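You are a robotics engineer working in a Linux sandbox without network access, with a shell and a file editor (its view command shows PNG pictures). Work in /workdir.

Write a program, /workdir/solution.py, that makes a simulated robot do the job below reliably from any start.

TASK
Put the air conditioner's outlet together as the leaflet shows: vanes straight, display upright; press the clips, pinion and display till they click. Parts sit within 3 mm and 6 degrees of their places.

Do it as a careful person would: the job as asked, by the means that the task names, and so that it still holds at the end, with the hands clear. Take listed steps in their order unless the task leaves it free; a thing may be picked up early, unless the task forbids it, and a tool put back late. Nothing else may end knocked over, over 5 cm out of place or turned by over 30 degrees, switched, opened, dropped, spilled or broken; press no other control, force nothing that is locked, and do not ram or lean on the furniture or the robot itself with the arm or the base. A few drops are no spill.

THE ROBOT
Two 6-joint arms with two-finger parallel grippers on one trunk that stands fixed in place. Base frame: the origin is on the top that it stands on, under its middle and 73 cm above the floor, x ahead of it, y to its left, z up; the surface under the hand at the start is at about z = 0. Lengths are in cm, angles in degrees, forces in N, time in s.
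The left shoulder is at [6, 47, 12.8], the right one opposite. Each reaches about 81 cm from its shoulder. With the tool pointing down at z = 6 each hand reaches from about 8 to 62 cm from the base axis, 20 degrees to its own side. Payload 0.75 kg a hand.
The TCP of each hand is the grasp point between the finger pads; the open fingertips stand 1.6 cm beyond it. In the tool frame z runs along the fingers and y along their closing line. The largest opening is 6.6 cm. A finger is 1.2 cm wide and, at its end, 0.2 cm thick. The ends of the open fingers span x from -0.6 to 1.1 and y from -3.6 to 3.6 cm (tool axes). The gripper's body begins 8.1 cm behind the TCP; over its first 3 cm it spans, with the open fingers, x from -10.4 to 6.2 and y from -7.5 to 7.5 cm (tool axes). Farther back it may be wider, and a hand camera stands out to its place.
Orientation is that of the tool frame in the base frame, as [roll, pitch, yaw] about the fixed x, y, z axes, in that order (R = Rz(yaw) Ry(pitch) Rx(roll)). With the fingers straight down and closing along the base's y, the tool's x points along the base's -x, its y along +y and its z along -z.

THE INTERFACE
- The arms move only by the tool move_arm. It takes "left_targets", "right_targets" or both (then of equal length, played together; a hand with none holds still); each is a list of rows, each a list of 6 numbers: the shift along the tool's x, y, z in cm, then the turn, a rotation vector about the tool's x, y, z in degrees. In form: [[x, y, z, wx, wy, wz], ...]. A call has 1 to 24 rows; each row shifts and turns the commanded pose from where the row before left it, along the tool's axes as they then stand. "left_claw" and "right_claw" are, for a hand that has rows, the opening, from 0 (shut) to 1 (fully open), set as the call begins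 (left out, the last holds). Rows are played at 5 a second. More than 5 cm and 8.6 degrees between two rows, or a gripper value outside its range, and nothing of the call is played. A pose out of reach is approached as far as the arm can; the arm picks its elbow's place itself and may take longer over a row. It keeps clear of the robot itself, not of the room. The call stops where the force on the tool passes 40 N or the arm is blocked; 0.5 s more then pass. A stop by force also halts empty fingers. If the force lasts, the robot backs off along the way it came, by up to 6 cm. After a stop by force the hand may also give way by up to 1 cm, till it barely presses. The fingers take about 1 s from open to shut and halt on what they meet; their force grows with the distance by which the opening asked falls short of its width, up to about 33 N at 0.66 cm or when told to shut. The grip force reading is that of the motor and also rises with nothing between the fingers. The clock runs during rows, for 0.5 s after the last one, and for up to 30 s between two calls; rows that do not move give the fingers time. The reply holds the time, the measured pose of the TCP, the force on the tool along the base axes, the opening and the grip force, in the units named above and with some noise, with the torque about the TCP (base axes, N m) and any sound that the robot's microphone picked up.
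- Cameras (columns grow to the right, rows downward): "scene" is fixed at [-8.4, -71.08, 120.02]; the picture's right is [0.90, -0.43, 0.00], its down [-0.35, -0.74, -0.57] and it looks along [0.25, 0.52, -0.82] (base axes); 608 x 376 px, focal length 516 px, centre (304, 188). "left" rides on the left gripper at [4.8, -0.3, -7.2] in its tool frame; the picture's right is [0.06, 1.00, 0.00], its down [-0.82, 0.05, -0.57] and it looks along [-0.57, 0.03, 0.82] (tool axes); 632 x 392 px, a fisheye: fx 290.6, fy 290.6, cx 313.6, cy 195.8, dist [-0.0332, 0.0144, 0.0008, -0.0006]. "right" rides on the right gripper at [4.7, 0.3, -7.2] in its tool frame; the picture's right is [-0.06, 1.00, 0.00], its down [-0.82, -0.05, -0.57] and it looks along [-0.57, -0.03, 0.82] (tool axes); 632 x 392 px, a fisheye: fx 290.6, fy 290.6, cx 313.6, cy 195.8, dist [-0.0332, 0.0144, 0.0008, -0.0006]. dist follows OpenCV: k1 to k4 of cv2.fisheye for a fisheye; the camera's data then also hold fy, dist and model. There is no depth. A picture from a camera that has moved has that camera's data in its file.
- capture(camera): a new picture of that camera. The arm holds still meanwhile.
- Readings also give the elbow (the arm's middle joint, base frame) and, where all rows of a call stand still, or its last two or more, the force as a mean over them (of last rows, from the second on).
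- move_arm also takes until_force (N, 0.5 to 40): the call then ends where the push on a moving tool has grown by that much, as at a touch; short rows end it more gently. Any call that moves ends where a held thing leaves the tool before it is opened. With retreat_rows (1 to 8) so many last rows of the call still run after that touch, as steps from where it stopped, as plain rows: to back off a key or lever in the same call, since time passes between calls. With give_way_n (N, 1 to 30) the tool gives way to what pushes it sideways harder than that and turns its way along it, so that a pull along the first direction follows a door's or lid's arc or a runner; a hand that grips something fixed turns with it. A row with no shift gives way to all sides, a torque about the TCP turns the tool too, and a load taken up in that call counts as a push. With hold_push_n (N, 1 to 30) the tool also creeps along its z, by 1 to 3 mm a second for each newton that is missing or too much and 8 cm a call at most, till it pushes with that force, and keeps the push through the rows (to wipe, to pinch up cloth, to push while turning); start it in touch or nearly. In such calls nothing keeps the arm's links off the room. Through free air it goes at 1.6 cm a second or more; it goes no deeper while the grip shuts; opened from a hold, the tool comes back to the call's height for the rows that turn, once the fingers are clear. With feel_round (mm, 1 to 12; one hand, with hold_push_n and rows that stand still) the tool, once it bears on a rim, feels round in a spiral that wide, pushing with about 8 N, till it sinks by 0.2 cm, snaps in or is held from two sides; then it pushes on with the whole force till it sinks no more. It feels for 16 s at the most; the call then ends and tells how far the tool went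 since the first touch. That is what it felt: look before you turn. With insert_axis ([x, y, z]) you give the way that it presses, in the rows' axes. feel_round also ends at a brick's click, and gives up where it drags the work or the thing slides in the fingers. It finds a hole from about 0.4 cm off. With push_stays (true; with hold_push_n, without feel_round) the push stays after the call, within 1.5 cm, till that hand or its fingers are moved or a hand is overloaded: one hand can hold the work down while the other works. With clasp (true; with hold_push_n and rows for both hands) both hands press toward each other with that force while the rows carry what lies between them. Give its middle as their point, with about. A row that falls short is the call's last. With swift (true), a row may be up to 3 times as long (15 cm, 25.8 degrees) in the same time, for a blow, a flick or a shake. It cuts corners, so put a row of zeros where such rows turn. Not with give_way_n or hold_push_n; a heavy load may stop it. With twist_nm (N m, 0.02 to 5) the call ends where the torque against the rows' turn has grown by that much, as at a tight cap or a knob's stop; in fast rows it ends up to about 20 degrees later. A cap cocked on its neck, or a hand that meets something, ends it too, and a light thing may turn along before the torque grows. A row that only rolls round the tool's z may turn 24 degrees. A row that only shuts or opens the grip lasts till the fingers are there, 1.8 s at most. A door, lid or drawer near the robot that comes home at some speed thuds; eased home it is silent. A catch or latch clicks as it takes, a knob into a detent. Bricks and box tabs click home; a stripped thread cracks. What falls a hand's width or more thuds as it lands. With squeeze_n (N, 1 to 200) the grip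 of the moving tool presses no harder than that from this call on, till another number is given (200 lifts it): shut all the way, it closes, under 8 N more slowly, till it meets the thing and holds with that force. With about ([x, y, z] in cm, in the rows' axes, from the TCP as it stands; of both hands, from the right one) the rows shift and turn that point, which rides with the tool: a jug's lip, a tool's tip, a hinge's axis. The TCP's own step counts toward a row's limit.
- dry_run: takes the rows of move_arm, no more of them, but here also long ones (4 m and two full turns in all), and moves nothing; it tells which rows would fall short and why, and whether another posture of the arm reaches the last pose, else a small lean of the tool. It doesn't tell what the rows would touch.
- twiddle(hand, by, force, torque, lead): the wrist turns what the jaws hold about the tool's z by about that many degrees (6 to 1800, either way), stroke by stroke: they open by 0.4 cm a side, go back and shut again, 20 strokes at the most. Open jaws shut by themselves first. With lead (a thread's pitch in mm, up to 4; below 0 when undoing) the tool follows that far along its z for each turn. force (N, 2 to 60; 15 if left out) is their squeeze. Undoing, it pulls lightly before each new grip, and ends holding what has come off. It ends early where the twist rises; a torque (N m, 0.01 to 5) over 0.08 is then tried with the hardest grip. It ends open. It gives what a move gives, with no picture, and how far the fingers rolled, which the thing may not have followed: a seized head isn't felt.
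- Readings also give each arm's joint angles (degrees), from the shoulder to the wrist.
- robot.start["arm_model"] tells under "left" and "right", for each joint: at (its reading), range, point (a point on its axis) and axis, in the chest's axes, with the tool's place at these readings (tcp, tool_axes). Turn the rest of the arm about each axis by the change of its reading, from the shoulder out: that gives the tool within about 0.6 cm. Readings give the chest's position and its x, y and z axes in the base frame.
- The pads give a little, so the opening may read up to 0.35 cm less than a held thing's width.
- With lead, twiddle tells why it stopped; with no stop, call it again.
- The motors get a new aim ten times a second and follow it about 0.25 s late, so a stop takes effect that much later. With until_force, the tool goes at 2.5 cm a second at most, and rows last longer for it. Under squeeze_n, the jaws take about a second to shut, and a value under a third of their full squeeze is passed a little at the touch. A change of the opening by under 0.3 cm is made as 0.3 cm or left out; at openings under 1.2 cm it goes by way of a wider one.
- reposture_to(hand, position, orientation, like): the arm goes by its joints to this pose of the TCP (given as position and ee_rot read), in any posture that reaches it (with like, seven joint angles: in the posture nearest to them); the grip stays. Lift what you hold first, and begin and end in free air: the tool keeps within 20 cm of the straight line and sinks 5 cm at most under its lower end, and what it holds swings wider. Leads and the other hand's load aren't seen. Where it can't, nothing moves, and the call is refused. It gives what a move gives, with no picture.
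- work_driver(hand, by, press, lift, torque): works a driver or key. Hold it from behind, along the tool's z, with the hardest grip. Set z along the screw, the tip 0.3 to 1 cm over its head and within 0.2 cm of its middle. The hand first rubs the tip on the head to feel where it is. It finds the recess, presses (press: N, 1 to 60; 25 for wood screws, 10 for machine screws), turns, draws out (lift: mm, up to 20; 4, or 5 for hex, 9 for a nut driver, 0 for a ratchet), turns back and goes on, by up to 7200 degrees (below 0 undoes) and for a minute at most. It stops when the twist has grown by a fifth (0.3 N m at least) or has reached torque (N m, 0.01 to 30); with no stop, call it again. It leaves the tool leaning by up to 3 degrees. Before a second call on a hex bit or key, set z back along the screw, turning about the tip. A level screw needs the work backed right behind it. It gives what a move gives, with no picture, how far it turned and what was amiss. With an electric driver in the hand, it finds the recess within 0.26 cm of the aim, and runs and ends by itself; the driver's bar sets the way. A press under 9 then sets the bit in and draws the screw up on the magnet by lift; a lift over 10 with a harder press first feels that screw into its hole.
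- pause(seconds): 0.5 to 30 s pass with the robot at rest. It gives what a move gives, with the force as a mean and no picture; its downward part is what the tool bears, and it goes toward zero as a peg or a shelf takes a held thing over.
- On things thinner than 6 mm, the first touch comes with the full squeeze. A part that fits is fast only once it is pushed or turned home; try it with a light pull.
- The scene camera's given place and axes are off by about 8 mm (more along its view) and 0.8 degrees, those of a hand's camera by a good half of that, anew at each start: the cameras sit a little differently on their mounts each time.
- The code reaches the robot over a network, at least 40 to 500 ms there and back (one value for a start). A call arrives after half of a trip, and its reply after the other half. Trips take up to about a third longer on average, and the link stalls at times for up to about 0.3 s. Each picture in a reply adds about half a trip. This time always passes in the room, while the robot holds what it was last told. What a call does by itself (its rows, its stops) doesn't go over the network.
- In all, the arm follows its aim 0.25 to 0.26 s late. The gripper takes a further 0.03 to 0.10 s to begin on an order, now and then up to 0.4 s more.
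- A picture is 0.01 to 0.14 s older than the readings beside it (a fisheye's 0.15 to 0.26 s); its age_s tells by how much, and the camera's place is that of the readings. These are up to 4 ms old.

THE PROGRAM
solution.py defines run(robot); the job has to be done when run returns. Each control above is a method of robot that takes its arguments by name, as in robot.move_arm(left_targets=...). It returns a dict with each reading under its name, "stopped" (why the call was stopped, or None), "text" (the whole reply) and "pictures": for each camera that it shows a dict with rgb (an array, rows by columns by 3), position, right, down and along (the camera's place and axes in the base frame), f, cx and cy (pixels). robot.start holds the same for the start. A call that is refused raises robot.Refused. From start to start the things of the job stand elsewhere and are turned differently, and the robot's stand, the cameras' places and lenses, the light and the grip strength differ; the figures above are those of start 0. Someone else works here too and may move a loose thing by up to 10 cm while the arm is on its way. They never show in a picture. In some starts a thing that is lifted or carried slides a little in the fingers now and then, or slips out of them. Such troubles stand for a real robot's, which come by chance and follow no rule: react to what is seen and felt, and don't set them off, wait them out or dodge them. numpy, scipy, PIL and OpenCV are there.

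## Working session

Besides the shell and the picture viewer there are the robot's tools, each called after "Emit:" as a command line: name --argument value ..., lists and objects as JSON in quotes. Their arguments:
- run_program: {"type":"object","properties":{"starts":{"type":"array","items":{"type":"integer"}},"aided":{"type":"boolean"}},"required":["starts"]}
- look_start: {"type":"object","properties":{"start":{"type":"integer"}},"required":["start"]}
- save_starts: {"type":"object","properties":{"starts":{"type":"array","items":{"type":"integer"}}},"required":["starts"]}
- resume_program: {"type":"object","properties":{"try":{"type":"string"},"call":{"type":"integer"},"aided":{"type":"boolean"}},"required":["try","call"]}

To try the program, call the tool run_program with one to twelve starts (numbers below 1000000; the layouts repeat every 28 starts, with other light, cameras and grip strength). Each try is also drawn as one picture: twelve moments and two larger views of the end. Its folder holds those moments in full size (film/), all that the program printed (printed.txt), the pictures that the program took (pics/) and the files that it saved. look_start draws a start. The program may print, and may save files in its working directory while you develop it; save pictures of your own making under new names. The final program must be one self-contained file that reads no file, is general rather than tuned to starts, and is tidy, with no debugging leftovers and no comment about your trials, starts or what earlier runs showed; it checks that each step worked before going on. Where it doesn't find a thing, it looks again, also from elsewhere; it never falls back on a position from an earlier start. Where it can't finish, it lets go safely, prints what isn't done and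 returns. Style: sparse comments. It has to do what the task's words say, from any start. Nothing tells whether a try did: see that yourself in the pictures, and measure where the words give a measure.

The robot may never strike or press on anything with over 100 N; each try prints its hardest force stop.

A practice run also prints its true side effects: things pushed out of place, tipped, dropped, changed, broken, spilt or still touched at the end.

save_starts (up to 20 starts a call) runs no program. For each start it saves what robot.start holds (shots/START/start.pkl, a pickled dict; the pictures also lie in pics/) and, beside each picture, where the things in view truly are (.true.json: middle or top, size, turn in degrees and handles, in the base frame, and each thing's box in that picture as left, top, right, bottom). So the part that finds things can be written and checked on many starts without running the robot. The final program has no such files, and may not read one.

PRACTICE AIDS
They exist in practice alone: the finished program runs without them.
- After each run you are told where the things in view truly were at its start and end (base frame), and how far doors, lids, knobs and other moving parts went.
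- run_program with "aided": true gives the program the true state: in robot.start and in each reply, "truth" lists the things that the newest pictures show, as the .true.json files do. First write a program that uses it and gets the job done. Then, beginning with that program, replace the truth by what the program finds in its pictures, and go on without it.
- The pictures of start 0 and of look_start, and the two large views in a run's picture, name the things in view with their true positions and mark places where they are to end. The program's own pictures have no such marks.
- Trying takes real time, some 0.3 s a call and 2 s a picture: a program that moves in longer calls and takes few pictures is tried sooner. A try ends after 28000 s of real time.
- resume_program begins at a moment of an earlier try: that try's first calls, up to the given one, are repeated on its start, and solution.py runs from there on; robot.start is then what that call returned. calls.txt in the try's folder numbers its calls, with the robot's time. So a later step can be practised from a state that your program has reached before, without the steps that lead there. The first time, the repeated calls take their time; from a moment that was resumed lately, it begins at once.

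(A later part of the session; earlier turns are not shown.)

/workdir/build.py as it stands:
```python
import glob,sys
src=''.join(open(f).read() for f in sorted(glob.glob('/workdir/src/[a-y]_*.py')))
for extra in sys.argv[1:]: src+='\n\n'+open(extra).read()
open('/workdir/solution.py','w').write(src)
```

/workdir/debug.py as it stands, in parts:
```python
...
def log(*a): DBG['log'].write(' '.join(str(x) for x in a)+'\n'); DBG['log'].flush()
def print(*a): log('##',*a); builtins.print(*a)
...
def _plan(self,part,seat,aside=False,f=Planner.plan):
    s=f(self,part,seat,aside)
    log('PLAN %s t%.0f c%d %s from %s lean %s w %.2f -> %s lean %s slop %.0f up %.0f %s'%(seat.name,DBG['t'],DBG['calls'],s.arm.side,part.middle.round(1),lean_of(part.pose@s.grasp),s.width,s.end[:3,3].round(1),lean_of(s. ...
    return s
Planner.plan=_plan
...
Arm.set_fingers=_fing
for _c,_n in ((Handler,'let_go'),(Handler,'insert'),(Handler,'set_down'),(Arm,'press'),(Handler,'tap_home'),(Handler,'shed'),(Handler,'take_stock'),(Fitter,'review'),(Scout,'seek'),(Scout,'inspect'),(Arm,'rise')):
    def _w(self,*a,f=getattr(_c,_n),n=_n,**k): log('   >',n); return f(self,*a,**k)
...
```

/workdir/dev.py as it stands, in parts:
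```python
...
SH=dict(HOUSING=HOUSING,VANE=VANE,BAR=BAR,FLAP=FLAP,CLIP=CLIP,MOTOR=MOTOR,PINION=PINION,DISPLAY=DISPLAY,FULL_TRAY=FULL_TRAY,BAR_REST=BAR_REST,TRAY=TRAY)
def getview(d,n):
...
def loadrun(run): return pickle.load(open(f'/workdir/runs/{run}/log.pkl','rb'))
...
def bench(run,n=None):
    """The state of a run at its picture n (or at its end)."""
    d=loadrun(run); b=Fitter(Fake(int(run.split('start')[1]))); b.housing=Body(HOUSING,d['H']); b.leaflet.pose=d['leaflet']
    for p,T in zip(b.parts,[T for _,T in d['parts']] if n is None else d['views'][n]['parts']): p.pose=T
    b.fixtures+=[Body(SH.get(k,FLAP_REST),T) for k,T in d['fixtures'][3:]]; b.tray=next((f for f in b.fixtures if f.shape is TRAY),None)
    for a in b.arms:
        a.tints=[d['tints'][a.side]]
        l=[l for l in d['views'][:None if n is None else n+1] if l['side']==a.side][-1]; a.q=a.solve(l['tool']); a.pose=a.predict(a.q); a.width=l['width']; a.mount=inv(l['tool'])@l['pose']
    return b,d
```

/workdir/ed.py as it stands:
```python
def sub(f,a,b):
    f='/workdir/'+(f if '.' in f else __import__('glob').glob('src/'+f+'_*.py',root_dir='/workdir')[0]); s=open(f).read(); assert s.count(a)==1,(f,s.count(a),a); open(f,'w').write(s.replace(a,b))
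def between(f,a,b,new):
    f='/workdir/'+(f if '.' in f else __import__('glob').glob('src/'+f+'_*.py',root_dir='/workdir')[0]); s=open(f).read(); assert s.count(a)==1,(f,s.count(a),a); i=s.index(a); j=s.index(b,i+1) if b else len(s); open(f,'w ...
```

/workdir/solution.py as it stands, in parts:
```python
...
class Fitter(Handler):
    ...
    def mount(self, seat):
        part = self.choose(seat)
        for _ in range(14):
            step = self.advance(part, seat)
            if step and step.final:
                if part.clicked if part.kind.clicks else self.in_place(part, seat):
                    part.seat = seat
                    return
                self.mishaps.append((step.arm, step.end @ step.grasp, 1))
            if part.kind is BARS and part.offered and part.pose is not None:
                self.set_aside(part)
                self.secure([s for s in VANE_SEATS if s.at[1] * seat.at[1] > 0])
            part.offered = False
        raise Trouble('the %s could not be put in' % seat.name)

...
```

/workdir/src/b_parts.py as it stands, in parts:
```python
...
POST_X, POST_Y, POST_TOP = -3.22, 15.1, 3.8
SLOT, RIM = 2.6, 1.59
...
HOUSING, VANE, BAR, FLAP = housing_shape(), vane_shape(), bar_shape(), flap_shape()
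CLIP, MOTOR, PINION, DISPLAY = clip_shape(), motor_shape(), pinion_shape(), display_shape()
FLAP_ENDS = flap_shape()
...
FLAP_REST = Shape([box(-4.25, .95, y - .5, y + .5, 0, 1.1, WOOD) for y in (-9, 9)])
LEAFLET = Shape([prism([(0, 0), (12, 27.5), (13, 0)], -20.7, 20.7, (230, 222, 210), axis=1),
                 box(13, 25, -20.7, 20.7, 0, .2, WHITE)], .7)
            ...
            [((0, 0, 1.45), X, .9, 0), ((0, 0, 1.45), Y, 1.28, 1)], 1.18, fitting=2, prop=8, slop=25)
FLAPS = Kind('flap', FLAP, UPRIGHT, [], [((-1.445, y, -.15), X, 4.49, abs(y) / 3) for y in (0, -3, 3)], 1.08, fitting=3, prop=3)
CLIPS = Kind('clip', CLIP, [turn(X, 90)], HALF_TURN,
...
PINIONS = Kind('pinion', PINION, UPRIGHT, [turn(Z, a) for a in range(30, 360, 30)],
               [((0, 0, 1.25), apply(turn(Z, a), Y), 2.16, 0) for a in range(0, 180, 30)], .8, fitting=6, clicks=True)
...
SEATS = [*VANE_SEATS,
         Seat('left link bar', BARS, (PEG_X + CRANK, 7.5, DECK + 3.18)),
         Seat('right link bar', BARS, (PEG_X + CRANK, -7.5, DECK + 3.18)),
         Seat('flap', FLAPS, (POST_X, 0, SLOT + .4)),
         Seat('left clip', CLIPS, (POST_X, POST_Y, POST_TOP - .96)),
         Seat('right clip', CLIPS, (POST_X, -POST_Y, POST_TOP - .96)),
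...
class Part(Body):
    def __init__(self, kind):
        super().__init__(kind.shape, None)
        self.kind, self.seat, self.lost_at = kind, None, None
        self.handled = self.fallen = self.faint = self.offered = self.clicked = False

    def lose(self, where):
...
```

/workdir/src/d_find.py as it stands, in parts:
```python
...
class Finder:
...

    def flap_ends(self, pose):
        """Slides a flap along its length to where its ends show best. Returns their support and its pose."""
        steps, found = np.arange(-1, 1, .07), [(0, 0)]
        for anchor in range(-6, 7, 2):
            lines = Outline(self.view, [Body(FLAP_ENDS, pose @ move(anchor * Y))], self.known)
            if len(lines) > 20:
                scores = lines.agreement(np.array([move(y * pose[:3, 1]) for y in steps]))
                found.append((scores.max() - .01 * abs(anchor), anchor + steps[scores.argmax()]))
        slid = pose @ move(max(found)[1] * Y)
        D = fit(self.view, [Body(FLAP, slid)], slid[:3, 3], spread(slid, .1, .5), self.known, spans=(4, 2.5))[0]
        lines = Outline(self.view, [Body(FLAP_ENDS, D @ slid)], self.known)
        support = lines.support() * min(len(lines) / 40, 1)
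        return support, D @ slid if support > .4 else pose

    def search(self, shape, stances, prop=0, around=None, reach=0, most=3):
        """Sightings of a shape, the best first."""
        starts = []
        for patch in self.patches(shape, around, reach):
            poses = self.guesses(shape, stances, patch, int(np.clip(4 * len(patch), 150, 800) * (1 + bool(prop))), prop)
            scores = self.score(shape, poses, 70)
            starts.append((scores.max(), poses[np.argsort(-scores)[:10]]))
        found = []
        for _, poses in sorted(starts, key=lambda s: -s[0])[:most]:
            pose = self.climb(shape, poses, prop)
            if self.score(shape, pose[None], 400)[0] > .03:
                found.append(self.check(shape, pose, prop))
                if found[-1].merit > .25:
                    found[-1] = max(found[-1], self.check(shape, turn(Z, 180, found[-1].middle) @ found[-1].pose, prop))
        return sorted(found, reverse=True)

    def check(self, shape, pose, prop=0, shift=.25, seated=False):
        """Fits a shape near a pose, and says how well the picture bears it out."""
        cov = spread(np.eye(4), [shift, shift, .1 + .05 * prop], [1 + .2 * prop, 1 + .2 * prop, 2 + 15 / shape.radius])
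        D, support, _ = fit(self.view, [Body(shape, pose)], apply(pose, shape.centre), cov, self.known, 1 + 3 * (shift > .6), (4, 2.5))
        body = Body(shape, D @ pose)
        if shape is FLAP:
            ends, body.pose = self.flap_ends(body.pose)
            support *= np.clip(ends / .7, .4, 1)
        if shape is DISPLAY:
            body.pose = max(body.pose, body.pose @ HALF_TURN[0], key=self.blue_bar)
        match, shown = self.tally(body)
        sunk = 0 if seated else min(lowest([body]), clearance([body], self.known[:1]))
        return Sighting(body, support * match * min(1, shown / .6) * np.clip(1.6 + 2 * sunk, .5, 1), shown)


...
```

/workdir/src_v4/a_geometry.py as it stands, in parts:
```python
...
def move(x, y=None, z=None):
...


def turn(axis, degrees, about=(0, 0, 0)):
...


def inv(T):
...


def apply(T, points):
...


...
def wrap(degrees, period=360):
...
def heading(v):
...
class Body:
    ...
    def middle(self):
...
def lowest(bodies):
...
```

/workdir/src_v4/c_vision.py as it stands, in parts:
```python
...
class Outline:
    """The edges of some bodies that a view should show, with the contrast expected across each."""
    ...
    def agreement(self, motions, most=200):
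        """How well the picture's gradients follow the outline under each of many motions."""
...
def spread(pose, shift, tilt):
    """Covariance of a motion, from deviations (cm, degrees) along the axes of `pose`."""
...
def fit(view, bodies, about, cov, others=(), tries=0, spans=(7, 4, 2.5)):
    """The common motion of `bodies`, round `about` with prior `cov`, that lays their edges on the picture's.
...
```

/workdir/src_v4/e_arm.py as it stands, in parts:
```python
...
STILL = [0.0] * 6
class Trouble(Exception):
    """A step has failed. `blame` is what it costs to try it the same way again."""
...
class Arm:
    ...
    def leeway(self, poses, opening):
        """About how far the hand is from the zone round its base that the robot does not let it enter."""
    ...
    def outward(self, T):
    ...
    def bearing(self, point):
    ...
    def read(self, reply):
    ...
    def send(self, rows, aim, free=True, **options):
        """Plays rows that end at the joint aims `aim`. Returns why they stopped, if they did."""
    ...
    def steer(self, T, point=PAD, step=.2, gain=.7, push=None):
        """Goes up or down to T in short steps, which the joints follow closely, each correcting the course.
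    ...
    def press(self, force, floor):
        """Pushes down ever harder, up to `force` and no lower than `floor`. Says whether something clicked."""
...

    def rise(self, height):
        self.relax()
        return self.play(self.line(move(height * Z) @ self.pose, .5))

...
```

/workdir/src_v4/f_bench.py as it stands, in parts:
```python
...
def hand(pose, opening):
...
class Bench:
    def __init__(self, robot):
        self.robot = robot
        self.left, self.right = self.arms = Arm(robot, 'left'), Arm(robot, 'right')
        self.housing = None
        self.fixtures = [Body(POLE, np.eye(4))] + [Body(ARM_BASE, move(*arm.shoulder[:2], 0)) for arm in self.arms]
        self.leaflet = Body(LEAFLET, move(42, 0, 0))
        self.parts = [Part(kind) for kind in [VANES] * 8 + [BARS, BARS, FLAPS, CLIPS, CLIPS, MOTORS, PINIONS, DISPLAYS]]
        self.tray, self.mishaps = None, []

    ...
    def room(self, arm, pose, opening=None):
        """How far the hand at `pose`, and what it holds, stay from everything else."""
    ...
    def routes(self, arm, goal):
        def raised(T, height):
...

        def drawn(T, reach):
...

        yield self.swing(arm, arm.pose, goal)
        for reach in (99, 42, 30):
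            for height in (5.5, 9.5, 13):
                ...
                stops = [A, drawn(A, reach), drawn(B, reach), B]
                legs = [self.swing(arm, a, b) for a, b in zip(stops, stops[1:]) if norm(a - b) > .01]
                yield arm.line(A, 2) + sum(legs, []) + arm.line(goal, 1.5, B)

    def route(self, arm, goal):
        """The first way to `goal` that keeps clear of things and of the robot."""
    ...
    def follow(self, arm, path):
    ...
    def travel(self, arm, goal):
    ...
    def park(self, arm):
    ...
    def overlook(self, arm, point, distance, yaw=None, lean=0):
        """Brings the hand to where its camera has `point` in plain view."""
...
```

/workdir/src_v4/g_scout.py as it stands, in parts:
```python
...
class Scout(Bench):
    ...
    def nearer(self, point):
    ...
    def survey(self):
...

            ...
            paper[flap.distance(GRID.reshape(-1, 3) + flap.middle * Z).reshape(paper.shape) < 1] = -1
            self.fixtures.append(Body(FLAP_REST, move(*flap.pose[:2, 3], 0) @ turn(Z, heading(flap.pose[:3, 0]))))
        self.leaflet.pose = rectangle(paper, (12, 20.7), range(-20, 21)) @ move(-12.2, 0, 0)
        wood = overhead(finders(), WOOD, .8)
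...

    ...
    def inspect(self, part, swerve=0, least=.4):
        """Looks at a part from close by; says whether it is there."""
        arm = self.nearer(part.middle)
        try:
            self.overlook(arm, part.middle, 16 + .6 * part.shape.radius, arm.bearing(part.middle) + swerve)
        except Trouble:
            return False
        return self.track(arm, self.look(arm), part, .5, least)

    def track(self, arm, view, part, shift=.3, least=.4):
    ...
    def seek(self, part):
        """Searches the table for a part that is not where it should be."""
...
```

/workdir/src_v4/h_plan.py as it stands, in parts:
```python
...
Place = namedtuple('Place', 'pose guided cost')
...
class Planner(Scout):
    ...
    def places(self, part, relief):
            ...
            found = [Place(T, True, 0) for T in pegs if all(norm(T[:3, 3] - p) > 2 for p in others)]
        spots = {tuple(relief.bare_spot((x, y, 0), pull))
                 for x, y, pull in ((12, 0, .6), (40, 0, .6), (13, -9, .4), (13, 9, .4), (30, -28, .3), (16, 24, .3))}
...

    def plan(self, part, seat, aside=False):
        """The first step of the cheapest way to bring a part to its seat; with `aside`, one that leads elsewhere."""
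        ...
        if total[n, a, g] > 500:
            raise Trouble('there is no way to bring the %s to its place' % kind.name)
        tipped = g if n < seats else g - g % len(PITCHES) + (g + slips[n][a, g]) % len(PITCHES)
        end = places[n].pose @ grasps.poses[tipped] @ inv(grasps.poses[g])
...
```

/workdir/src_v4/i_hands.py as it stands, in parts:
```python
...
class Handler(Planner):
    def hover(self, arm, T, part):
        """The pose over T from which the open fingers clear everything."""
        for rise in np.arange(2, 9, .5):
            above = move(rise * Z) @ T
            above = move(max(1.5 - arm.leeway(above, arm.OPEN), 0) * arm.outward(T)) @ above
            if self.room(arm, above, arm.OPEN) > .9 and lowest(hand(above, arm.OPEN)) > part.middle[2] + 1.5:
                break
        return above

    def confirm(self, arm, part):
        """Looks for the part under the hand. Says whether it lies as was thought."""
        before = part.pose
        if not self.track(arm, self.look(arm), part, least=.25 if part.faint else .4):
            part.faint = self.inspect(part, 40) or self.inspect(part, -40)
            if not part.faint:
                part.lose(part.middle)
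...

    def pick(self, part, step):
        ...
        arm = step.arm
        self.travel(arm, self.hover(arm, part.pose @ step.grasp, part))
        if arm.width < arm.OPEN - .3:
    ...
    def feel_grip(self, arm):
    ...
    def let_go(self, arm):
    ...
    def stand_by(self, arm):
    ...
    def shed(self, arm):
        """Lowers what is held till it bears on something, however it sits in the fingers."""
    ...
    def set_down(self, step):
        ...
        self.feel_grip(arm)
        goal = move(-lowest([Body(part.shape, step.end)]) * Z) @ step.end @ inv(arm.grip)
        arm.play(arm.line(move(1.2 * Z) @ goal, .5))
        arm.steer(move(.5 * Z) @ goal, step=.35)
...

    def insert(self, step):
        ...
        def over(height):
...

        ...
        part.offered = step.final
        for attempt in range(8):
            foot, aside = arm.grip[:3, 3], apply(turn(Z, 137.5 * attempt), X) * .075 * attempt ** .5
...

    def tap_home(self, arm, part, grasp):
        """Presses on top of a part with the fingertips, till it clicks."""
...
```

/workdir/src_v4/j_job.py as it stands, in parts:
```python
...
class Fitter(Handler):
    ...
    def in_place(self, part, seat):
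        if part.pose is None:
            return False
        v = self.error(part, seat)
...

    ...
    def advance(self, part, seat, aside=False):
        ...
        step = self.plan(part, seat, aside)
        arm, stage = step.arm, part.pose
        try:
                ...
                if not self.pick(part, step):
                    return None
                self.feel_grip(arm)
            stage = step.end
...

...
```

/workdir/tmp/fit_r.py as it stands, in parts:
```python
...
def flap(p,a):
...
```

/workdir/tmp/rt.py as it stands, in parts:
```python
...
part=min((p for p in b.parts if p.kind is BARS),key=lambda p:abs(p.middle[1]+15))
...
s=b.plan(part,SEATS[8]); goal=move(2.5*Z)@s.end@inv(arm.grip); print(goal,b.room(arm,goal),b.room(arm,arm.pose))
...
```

View /workdir/tmp/m.png

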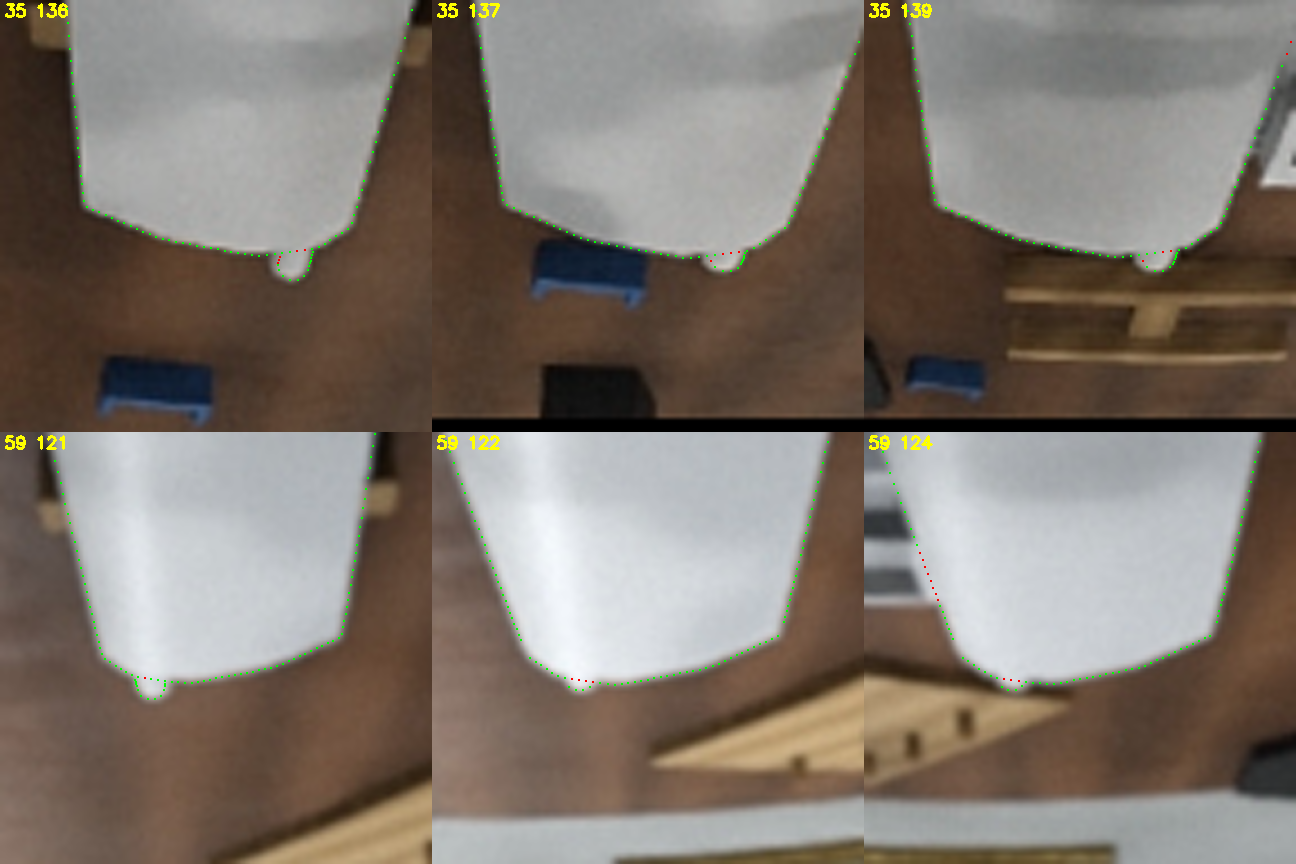

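```bash
cd /workdir && export OMP_NUM_THREADS=1 OPENBLAS_NUM_THREADS=1 && python3 - <<'E'
from ed import *
# flap: ends
between('d',"""        D, support, _ = fit(self.view, [Body(shape, pose)], apply(pose, shape.centre), cov, self.known, 1""","""        if shape is DISPLAY:""","""        D, support, _ = fit(self.view, [Body(shape, pose)], apply(pose, shape.centre), cov, self.known, 1 + 3 * (shift > .6), (4, 2.5))
        body = Body(shape, D @ pose)
        if shape is FLAP:
            support, body.pose = max((.4 * support, body.pose), self.by_its_ends(body.pose), key=lambda r: r[0])
""")
between('d',"""    def flap_ends(self, pose):""","""    def search(self, shape""",'''    def by_its_ends(self, pose):
        """Slides a flap along its length to where its ends show best. Returns its support and its pose."""
        steps, found = np.arange(-1, 1, .07), [(0, 0)]
        for anchor in range(-6, 7, 2):
            lines = Outline(self.view, [Body(FLAP_ENDS, pose @ move(anchor * Y))], self.known)
            if len(lines) > 20:
                scores = lines.agreement(np.array([move(y * pose[:3, 1]) for y in steps]))
                found.append((scores.max() - .01 * abs(anchor), anchor + steps[scores.argmax()]))
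        pose = pose @ move(max(found)[1] * Y)
        D, support, _ = fit(self.view, [Body(FLAP, pose)], pose[:3, 3], spread(pose, .1, .5), self.known, spans=(4, 2.5))
        ends = Outline(self.view, [Body(FLAP_ENDS, D @ pose)], self.known)
        return support * min(ends.support() * min(len(ends) / 40, 1) / .7, 1), D @ pose

''')
sub('b',"(POST_X, 0, SLOT + .4)","(POST_X, 0, SLOT + .48)")
sub('b',"""        self.handled = self.fallen""","""        self.handled = self.measured = self.fallen""")
sub('g',"""            self.fixtures.append(Body(FLAP_REST, move(*flap.pose[:2, 3], 0) @ turn(Z, heading(flap.pose[:3, 0]))))
""","""            self.flap_rest.pose = move(*flap.pose[:2, 3], 0) @ turn(Z, heading(flap.pose[:3, 0]))
""")
sub('f',"""        self.leaflet = Body(LEAFLET, move(42, 0, 0))
""","""        self.leaflet, self.flap_rest = Body(LEAFLET, move(42, 0, 0)), Body(FLAP_REST, move(100, 0, 0))
        self.fixtures.append(self.flap_rest)
""")
sub('g',"""        arm = self.nearer(part.middle)
        try:
            self.overlook(arm, part.middle, 16 + .6 * part.shape.radius, arm.bearing(part.middle) + swerve)
""","""        arm = self.nearer(part.middle)
        yaw = arm.bearing(part.middle)
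        if part.kind is FLAPS:
            yaw += wrap(heading(part.pose[:3, 0]) - yaw, 180)
        try:
            self.overlook(arm, part.middle, 16 + .6 * part.shape.radius, yaw + swerve)
""")
E
python3 - <<'E'
exec(open('/workdir/dev.py').read())
import re
for st in (28,35,39,41,44,55,58,59,61):
    run='026_start%d'%st; d=loadrun(run); L=open(f'runs/{run}/log.txt').read().split('\n')
    pl=next(i for i,l in enumerate(L) if l.startswith('PLAN flap')); nc=int(re.findall(r'\[(\d+) [lr]',' '.join(L[pl:]))[0])
    T=d['views'][nc]['parts'][10]; print(st,T[:3,3],Rotation.from_matrix(T[:3,:3]).as_euler('xyz',degrees=True),'H',d['H'][:2,3],'leaflet',d['leaflet'][:2,3],heading(d['leaflet'][:,0]).round())
E
```

```text
28 [42.56  5.02  1.44] [-0.07  1.88 -7.91] H [26.47  2.57] leaflet [48.8  -6.71] 1.0
35 [41.88  3.4   1.41] [-0.07  0.83  0.39] H [27.17 -2.31] leaflet [49.37  3.78] -6.0
39 [41.71  0.86  1.59] [ 0.06 -0.26 -7.15] H [27.13 -2.48] leaflet [50.8  -7.79] -1.0
41 [39.17  4.17  1.45] [-0.19  1.21  2.95] H [21.93  2.78] leaflet [46.3  -1.29] -1.0
44 [ 42.23 -10.32   1.43] [-0.64  1.98 -1.1 ] H [27.68 -2.17] leaflet [51.33  9.85] -4.0
55 [43.95 -2.03  1.48] [ 0.05  0.57 -0.23] H [28.27 -2.02] leaflet [52.3 -0.5] 0.0
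58 [42.56  4.57  1.45] [-0.13 -5.52  4.04] H [27.28 -2.36] leaflet [51.3   5.71] -1.0
59 [47.85 -0.16  1.46] [0.24 0.87 0.7 ] H [27.67 -1.92] leaflet [51.31 -0.07] -2.0
61 [47.22 -0.28  1.35] [ 0.09  1.2  -3.81] H [27.87 -2.28] leaflet [51.3  -2.29] -1.0
```

```bash
cd /workdir && export OMP_NUM_THREADS=1 OPENBLAS_NUM_THREADS=1 && python3 - <<'E'
from ed import *
sub('b',"self.handled = self.measured = self.fallen","self.handled = self.fallen")
sub('b',"1.08, fitting=3, prop=3)","1., fitting=3, prop=3, slop=0)")
sub('e',"""    def rise(self, height):""",'''    def feel_round(self):
        """Lets the robot seek the hole in what it holds, from where that bears on a rim."""
        self.send([STILL] * 3, self.aim, hold_push_n=8, feel_round=2, insert_axis=(-self.pose[2, :3]).tolist())

    def rise(self, height):''')
between('f',"""        for reach in (99, 42, 30):""","""                legs = [""","""        for reach, ahead in ((99, 0), (42, 0), (30, 0), (99, 6)):
            for height in (5.5, 9.5, 13):
                A, B = raised(arm.pose, height), raised(goal, height)
                stops = [A, *(move(ahead * X) @ drawn(T, reach) for T in (A, B)), B]
""")
sub('h',"""        spots = {tuple""","""        if part.kind is FLAPS:
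            found = [Place(self.flap_rest.pose @ move(0, 0, 1.45), False, 0)]
        spots = {tuple""")
between('i',"""    def hover(self, arm, T, part):""","""    def confirm(""",'''    def hover(self, arm, T, part):
        """Brings the hand over T, to where the open fingers clear everything."""
        self.park(self.arms[arm is self.left])
        for margin in (1.5, 3.5):
            for rise in np.arange(2, 9, .5):
                above = move(rise * Z) @ T
                above = move(max(margin - arm.leeway(above, arm.OPEN), 0) * arm.outward(T)) @ above
                if self.room(arm, above, arm.OPEN) > .9 and lowest(hand(above, arm.OPEN)) > part.middle[2] + 1.5:
                    break
            path = self.route(arm, above)
            if path:
                break
        self.follow(arm, path)

''')
sub('i',"self.travel(arm, self.hover(arm, part.pose @ step.grasp, part))","self.hover(arm, part.pose @ step.grasp, part)")
sub('i',"""        goal = move(-lowest([Body(part.shape, step.end)]) * Z) @ step.end @ inv(arm.grip)
""","""        sunk = lowest([Body(part.shape, step.place.pose)]) - lowest([Body(part.shape, step.end)])
        goal = move(sunk * Z) @ step.end @ inv(arm.grip)
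""")
between('i',"""        for attempt in range(8):""","""    def tap_home(""",'''        for attempt in range(3 if kind in (FLAPS, PINIONS) else 6):
            foot, aside = arm.grip[:3, 3], apply(turn(Z, 137.5 * attempt), X) * .075 * attempt ** .5
            arm.steer(over(kind.entry + .8), foot, .3)
            self.feel_grip(arm)
            arm.steer(over(kind.entry + .15), foot, .15)
            arm.steer(over(kind.entry - .45), foot, .15, push=5)
            if kind is PINIONS and height() >= kind.entry - .17:
                arm.feel_round()
            if height() < kind.entry - .17:
                if kind is FLAPS:  # a push would slide it along its bearings
                    arm.steer(over(.07), foot, .15, push=4)
                else:
                    arm.steer(over(-.15), foot, .25, .3, push=4)
                if kind.clicks and step.final:
                    part.clicked = arm.clicks > heard or arm.press(26, over(-.35))
                elif height() > .2:
                    arm.steer(over(-.15), foot, .15, .3, push=9)
                if part.clicked or height() < .25 + .15 * kind.clicks:
                    self.let_go(arm)
                    part.pose = step.end if part.clicked else part.pose
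                    return
            arm.rise(kind.entry + 1.6 - height())
        raise Trouble('the %s would not go in' % kind.name, 10 if kind is FLAPS else 4)

''')
between('j',"""        if part.pose is None:
            self.seek(part)""","""        arm, stage = step.arm""","""        holder = next((arm for arm in self.arms if arm.held), None)
        if part.pose is None:
            self.seek(part)
        elif part.kind is FLAPS and not holder:
            self.inspect(part)
        step = self.plan(part, seat, aside)
        if step is None:
            if holder:
                self.stand_by(holder)
                self.shed(holder)
            elif not self.inspect(part, 30):
                part.lose(part.middle)
            return None
""")
sub('h',"""            raise Trouble('there is no way to bring the %s to its place' % kind.name)
""","""            return None
""")
sub('debug.py',"""    s=f(self,part,seat,aside)
""","""    s=f(self,part,seat,aside)
    if s is None: log('NO PLAN',seat.name,part.middle); return s
""")
sub('debug.py',"(Arm,'press'),","(Arm,'press'),(Arm,'feel_round'),")
sub('dev.py',"b.fixtures+=[Body(SH.get(k,FLAP_REST),T) for k,T in d['fixtures'][3:]];","b.fixtures+=[Body(SH[k],T) for k,T in d['fixtures'][3:] if k in SH]; b.flap_rest.pose=next((T for k,T in d['fixtures'][3:] if k not in SH),b.flap_rest.pose);")
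E
python3 tmp/rt.py 2>&1 | tail -5 | cut -c1-200; cat > tmp/pf.py <<'E'
exec(open('/workdir/dev.py').read())
b,d=bench('026_start60',137); arm=b.left; part=b.parts[10]
v=getview(d,137); f=[f for f in v.fits if f[0]=='FLAP'][0]
arm.held=part; arm.grip=inv(v.tool)@v.pose@f[1]; part.pose=arm.pose@arm.grip
for k in range(2):
    t=time.time(); s=b.plan(part,SEATS[10]); print(s.arm.side,s.end[:3,3],s.final,time.time()-t); b.mishaps.append((arm,s.end@s.grasp,10))
E
python3 tmp/pf.py
```

```text
27 -0.91 [ 8.87 -3.3  15.51] [] 61.529053752453535
24 1.37 [9.5  6.2  5.95] [(1, 16)] 59.14083952015347
28 1.36 [9.5  6.2  9.15] [(1, 16)] 61.31690475089092
33 1.37 [ 9.5   6.2  14.13] [(1, 16)] 61.529053752453535
[(14, array([13., 12.,  1.])), (15, array([ 31., -27.,   1.])), (16, array([ 0.,  0., 30.])), (17, array([ 6., 47.,  9.])), (18, array([  6., -47.,   9.])), (19, array([35.,  3.,  1.])), (20, array([ 
left [19.22  2.73  3.08] True 0.29431724548339844
left [36.75  3.16  1.45] False 0.5775649547576904
```

```bash
cd /workdir && export OMP_NUM_THREADS=1 OPENBLAS_NUM_THREADS=1 && python3 - <<'E'
from ed import *
sub('j',"for _ in range(14):","for _ in range(20):")
E
python3 build.py debug.py && python3 -c "
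import ast;ast.parse(open('solution.py').read())" && python3 tmp/fl.py 60 | tail -7
```

```text
60 [('louvre flap', [35.1, 6.7, 1.6], None)] 57 126
Traceback (most recent call last):
  File "/workdir/tmp/fl.py", line 15, in <module>
    def fe(self,pose,f=Finder.flap_ends):
                       ^^^^^^^^^^^^^^^^
AttributeError: type object 'Finder' has no attribute 'flap_ends'
```

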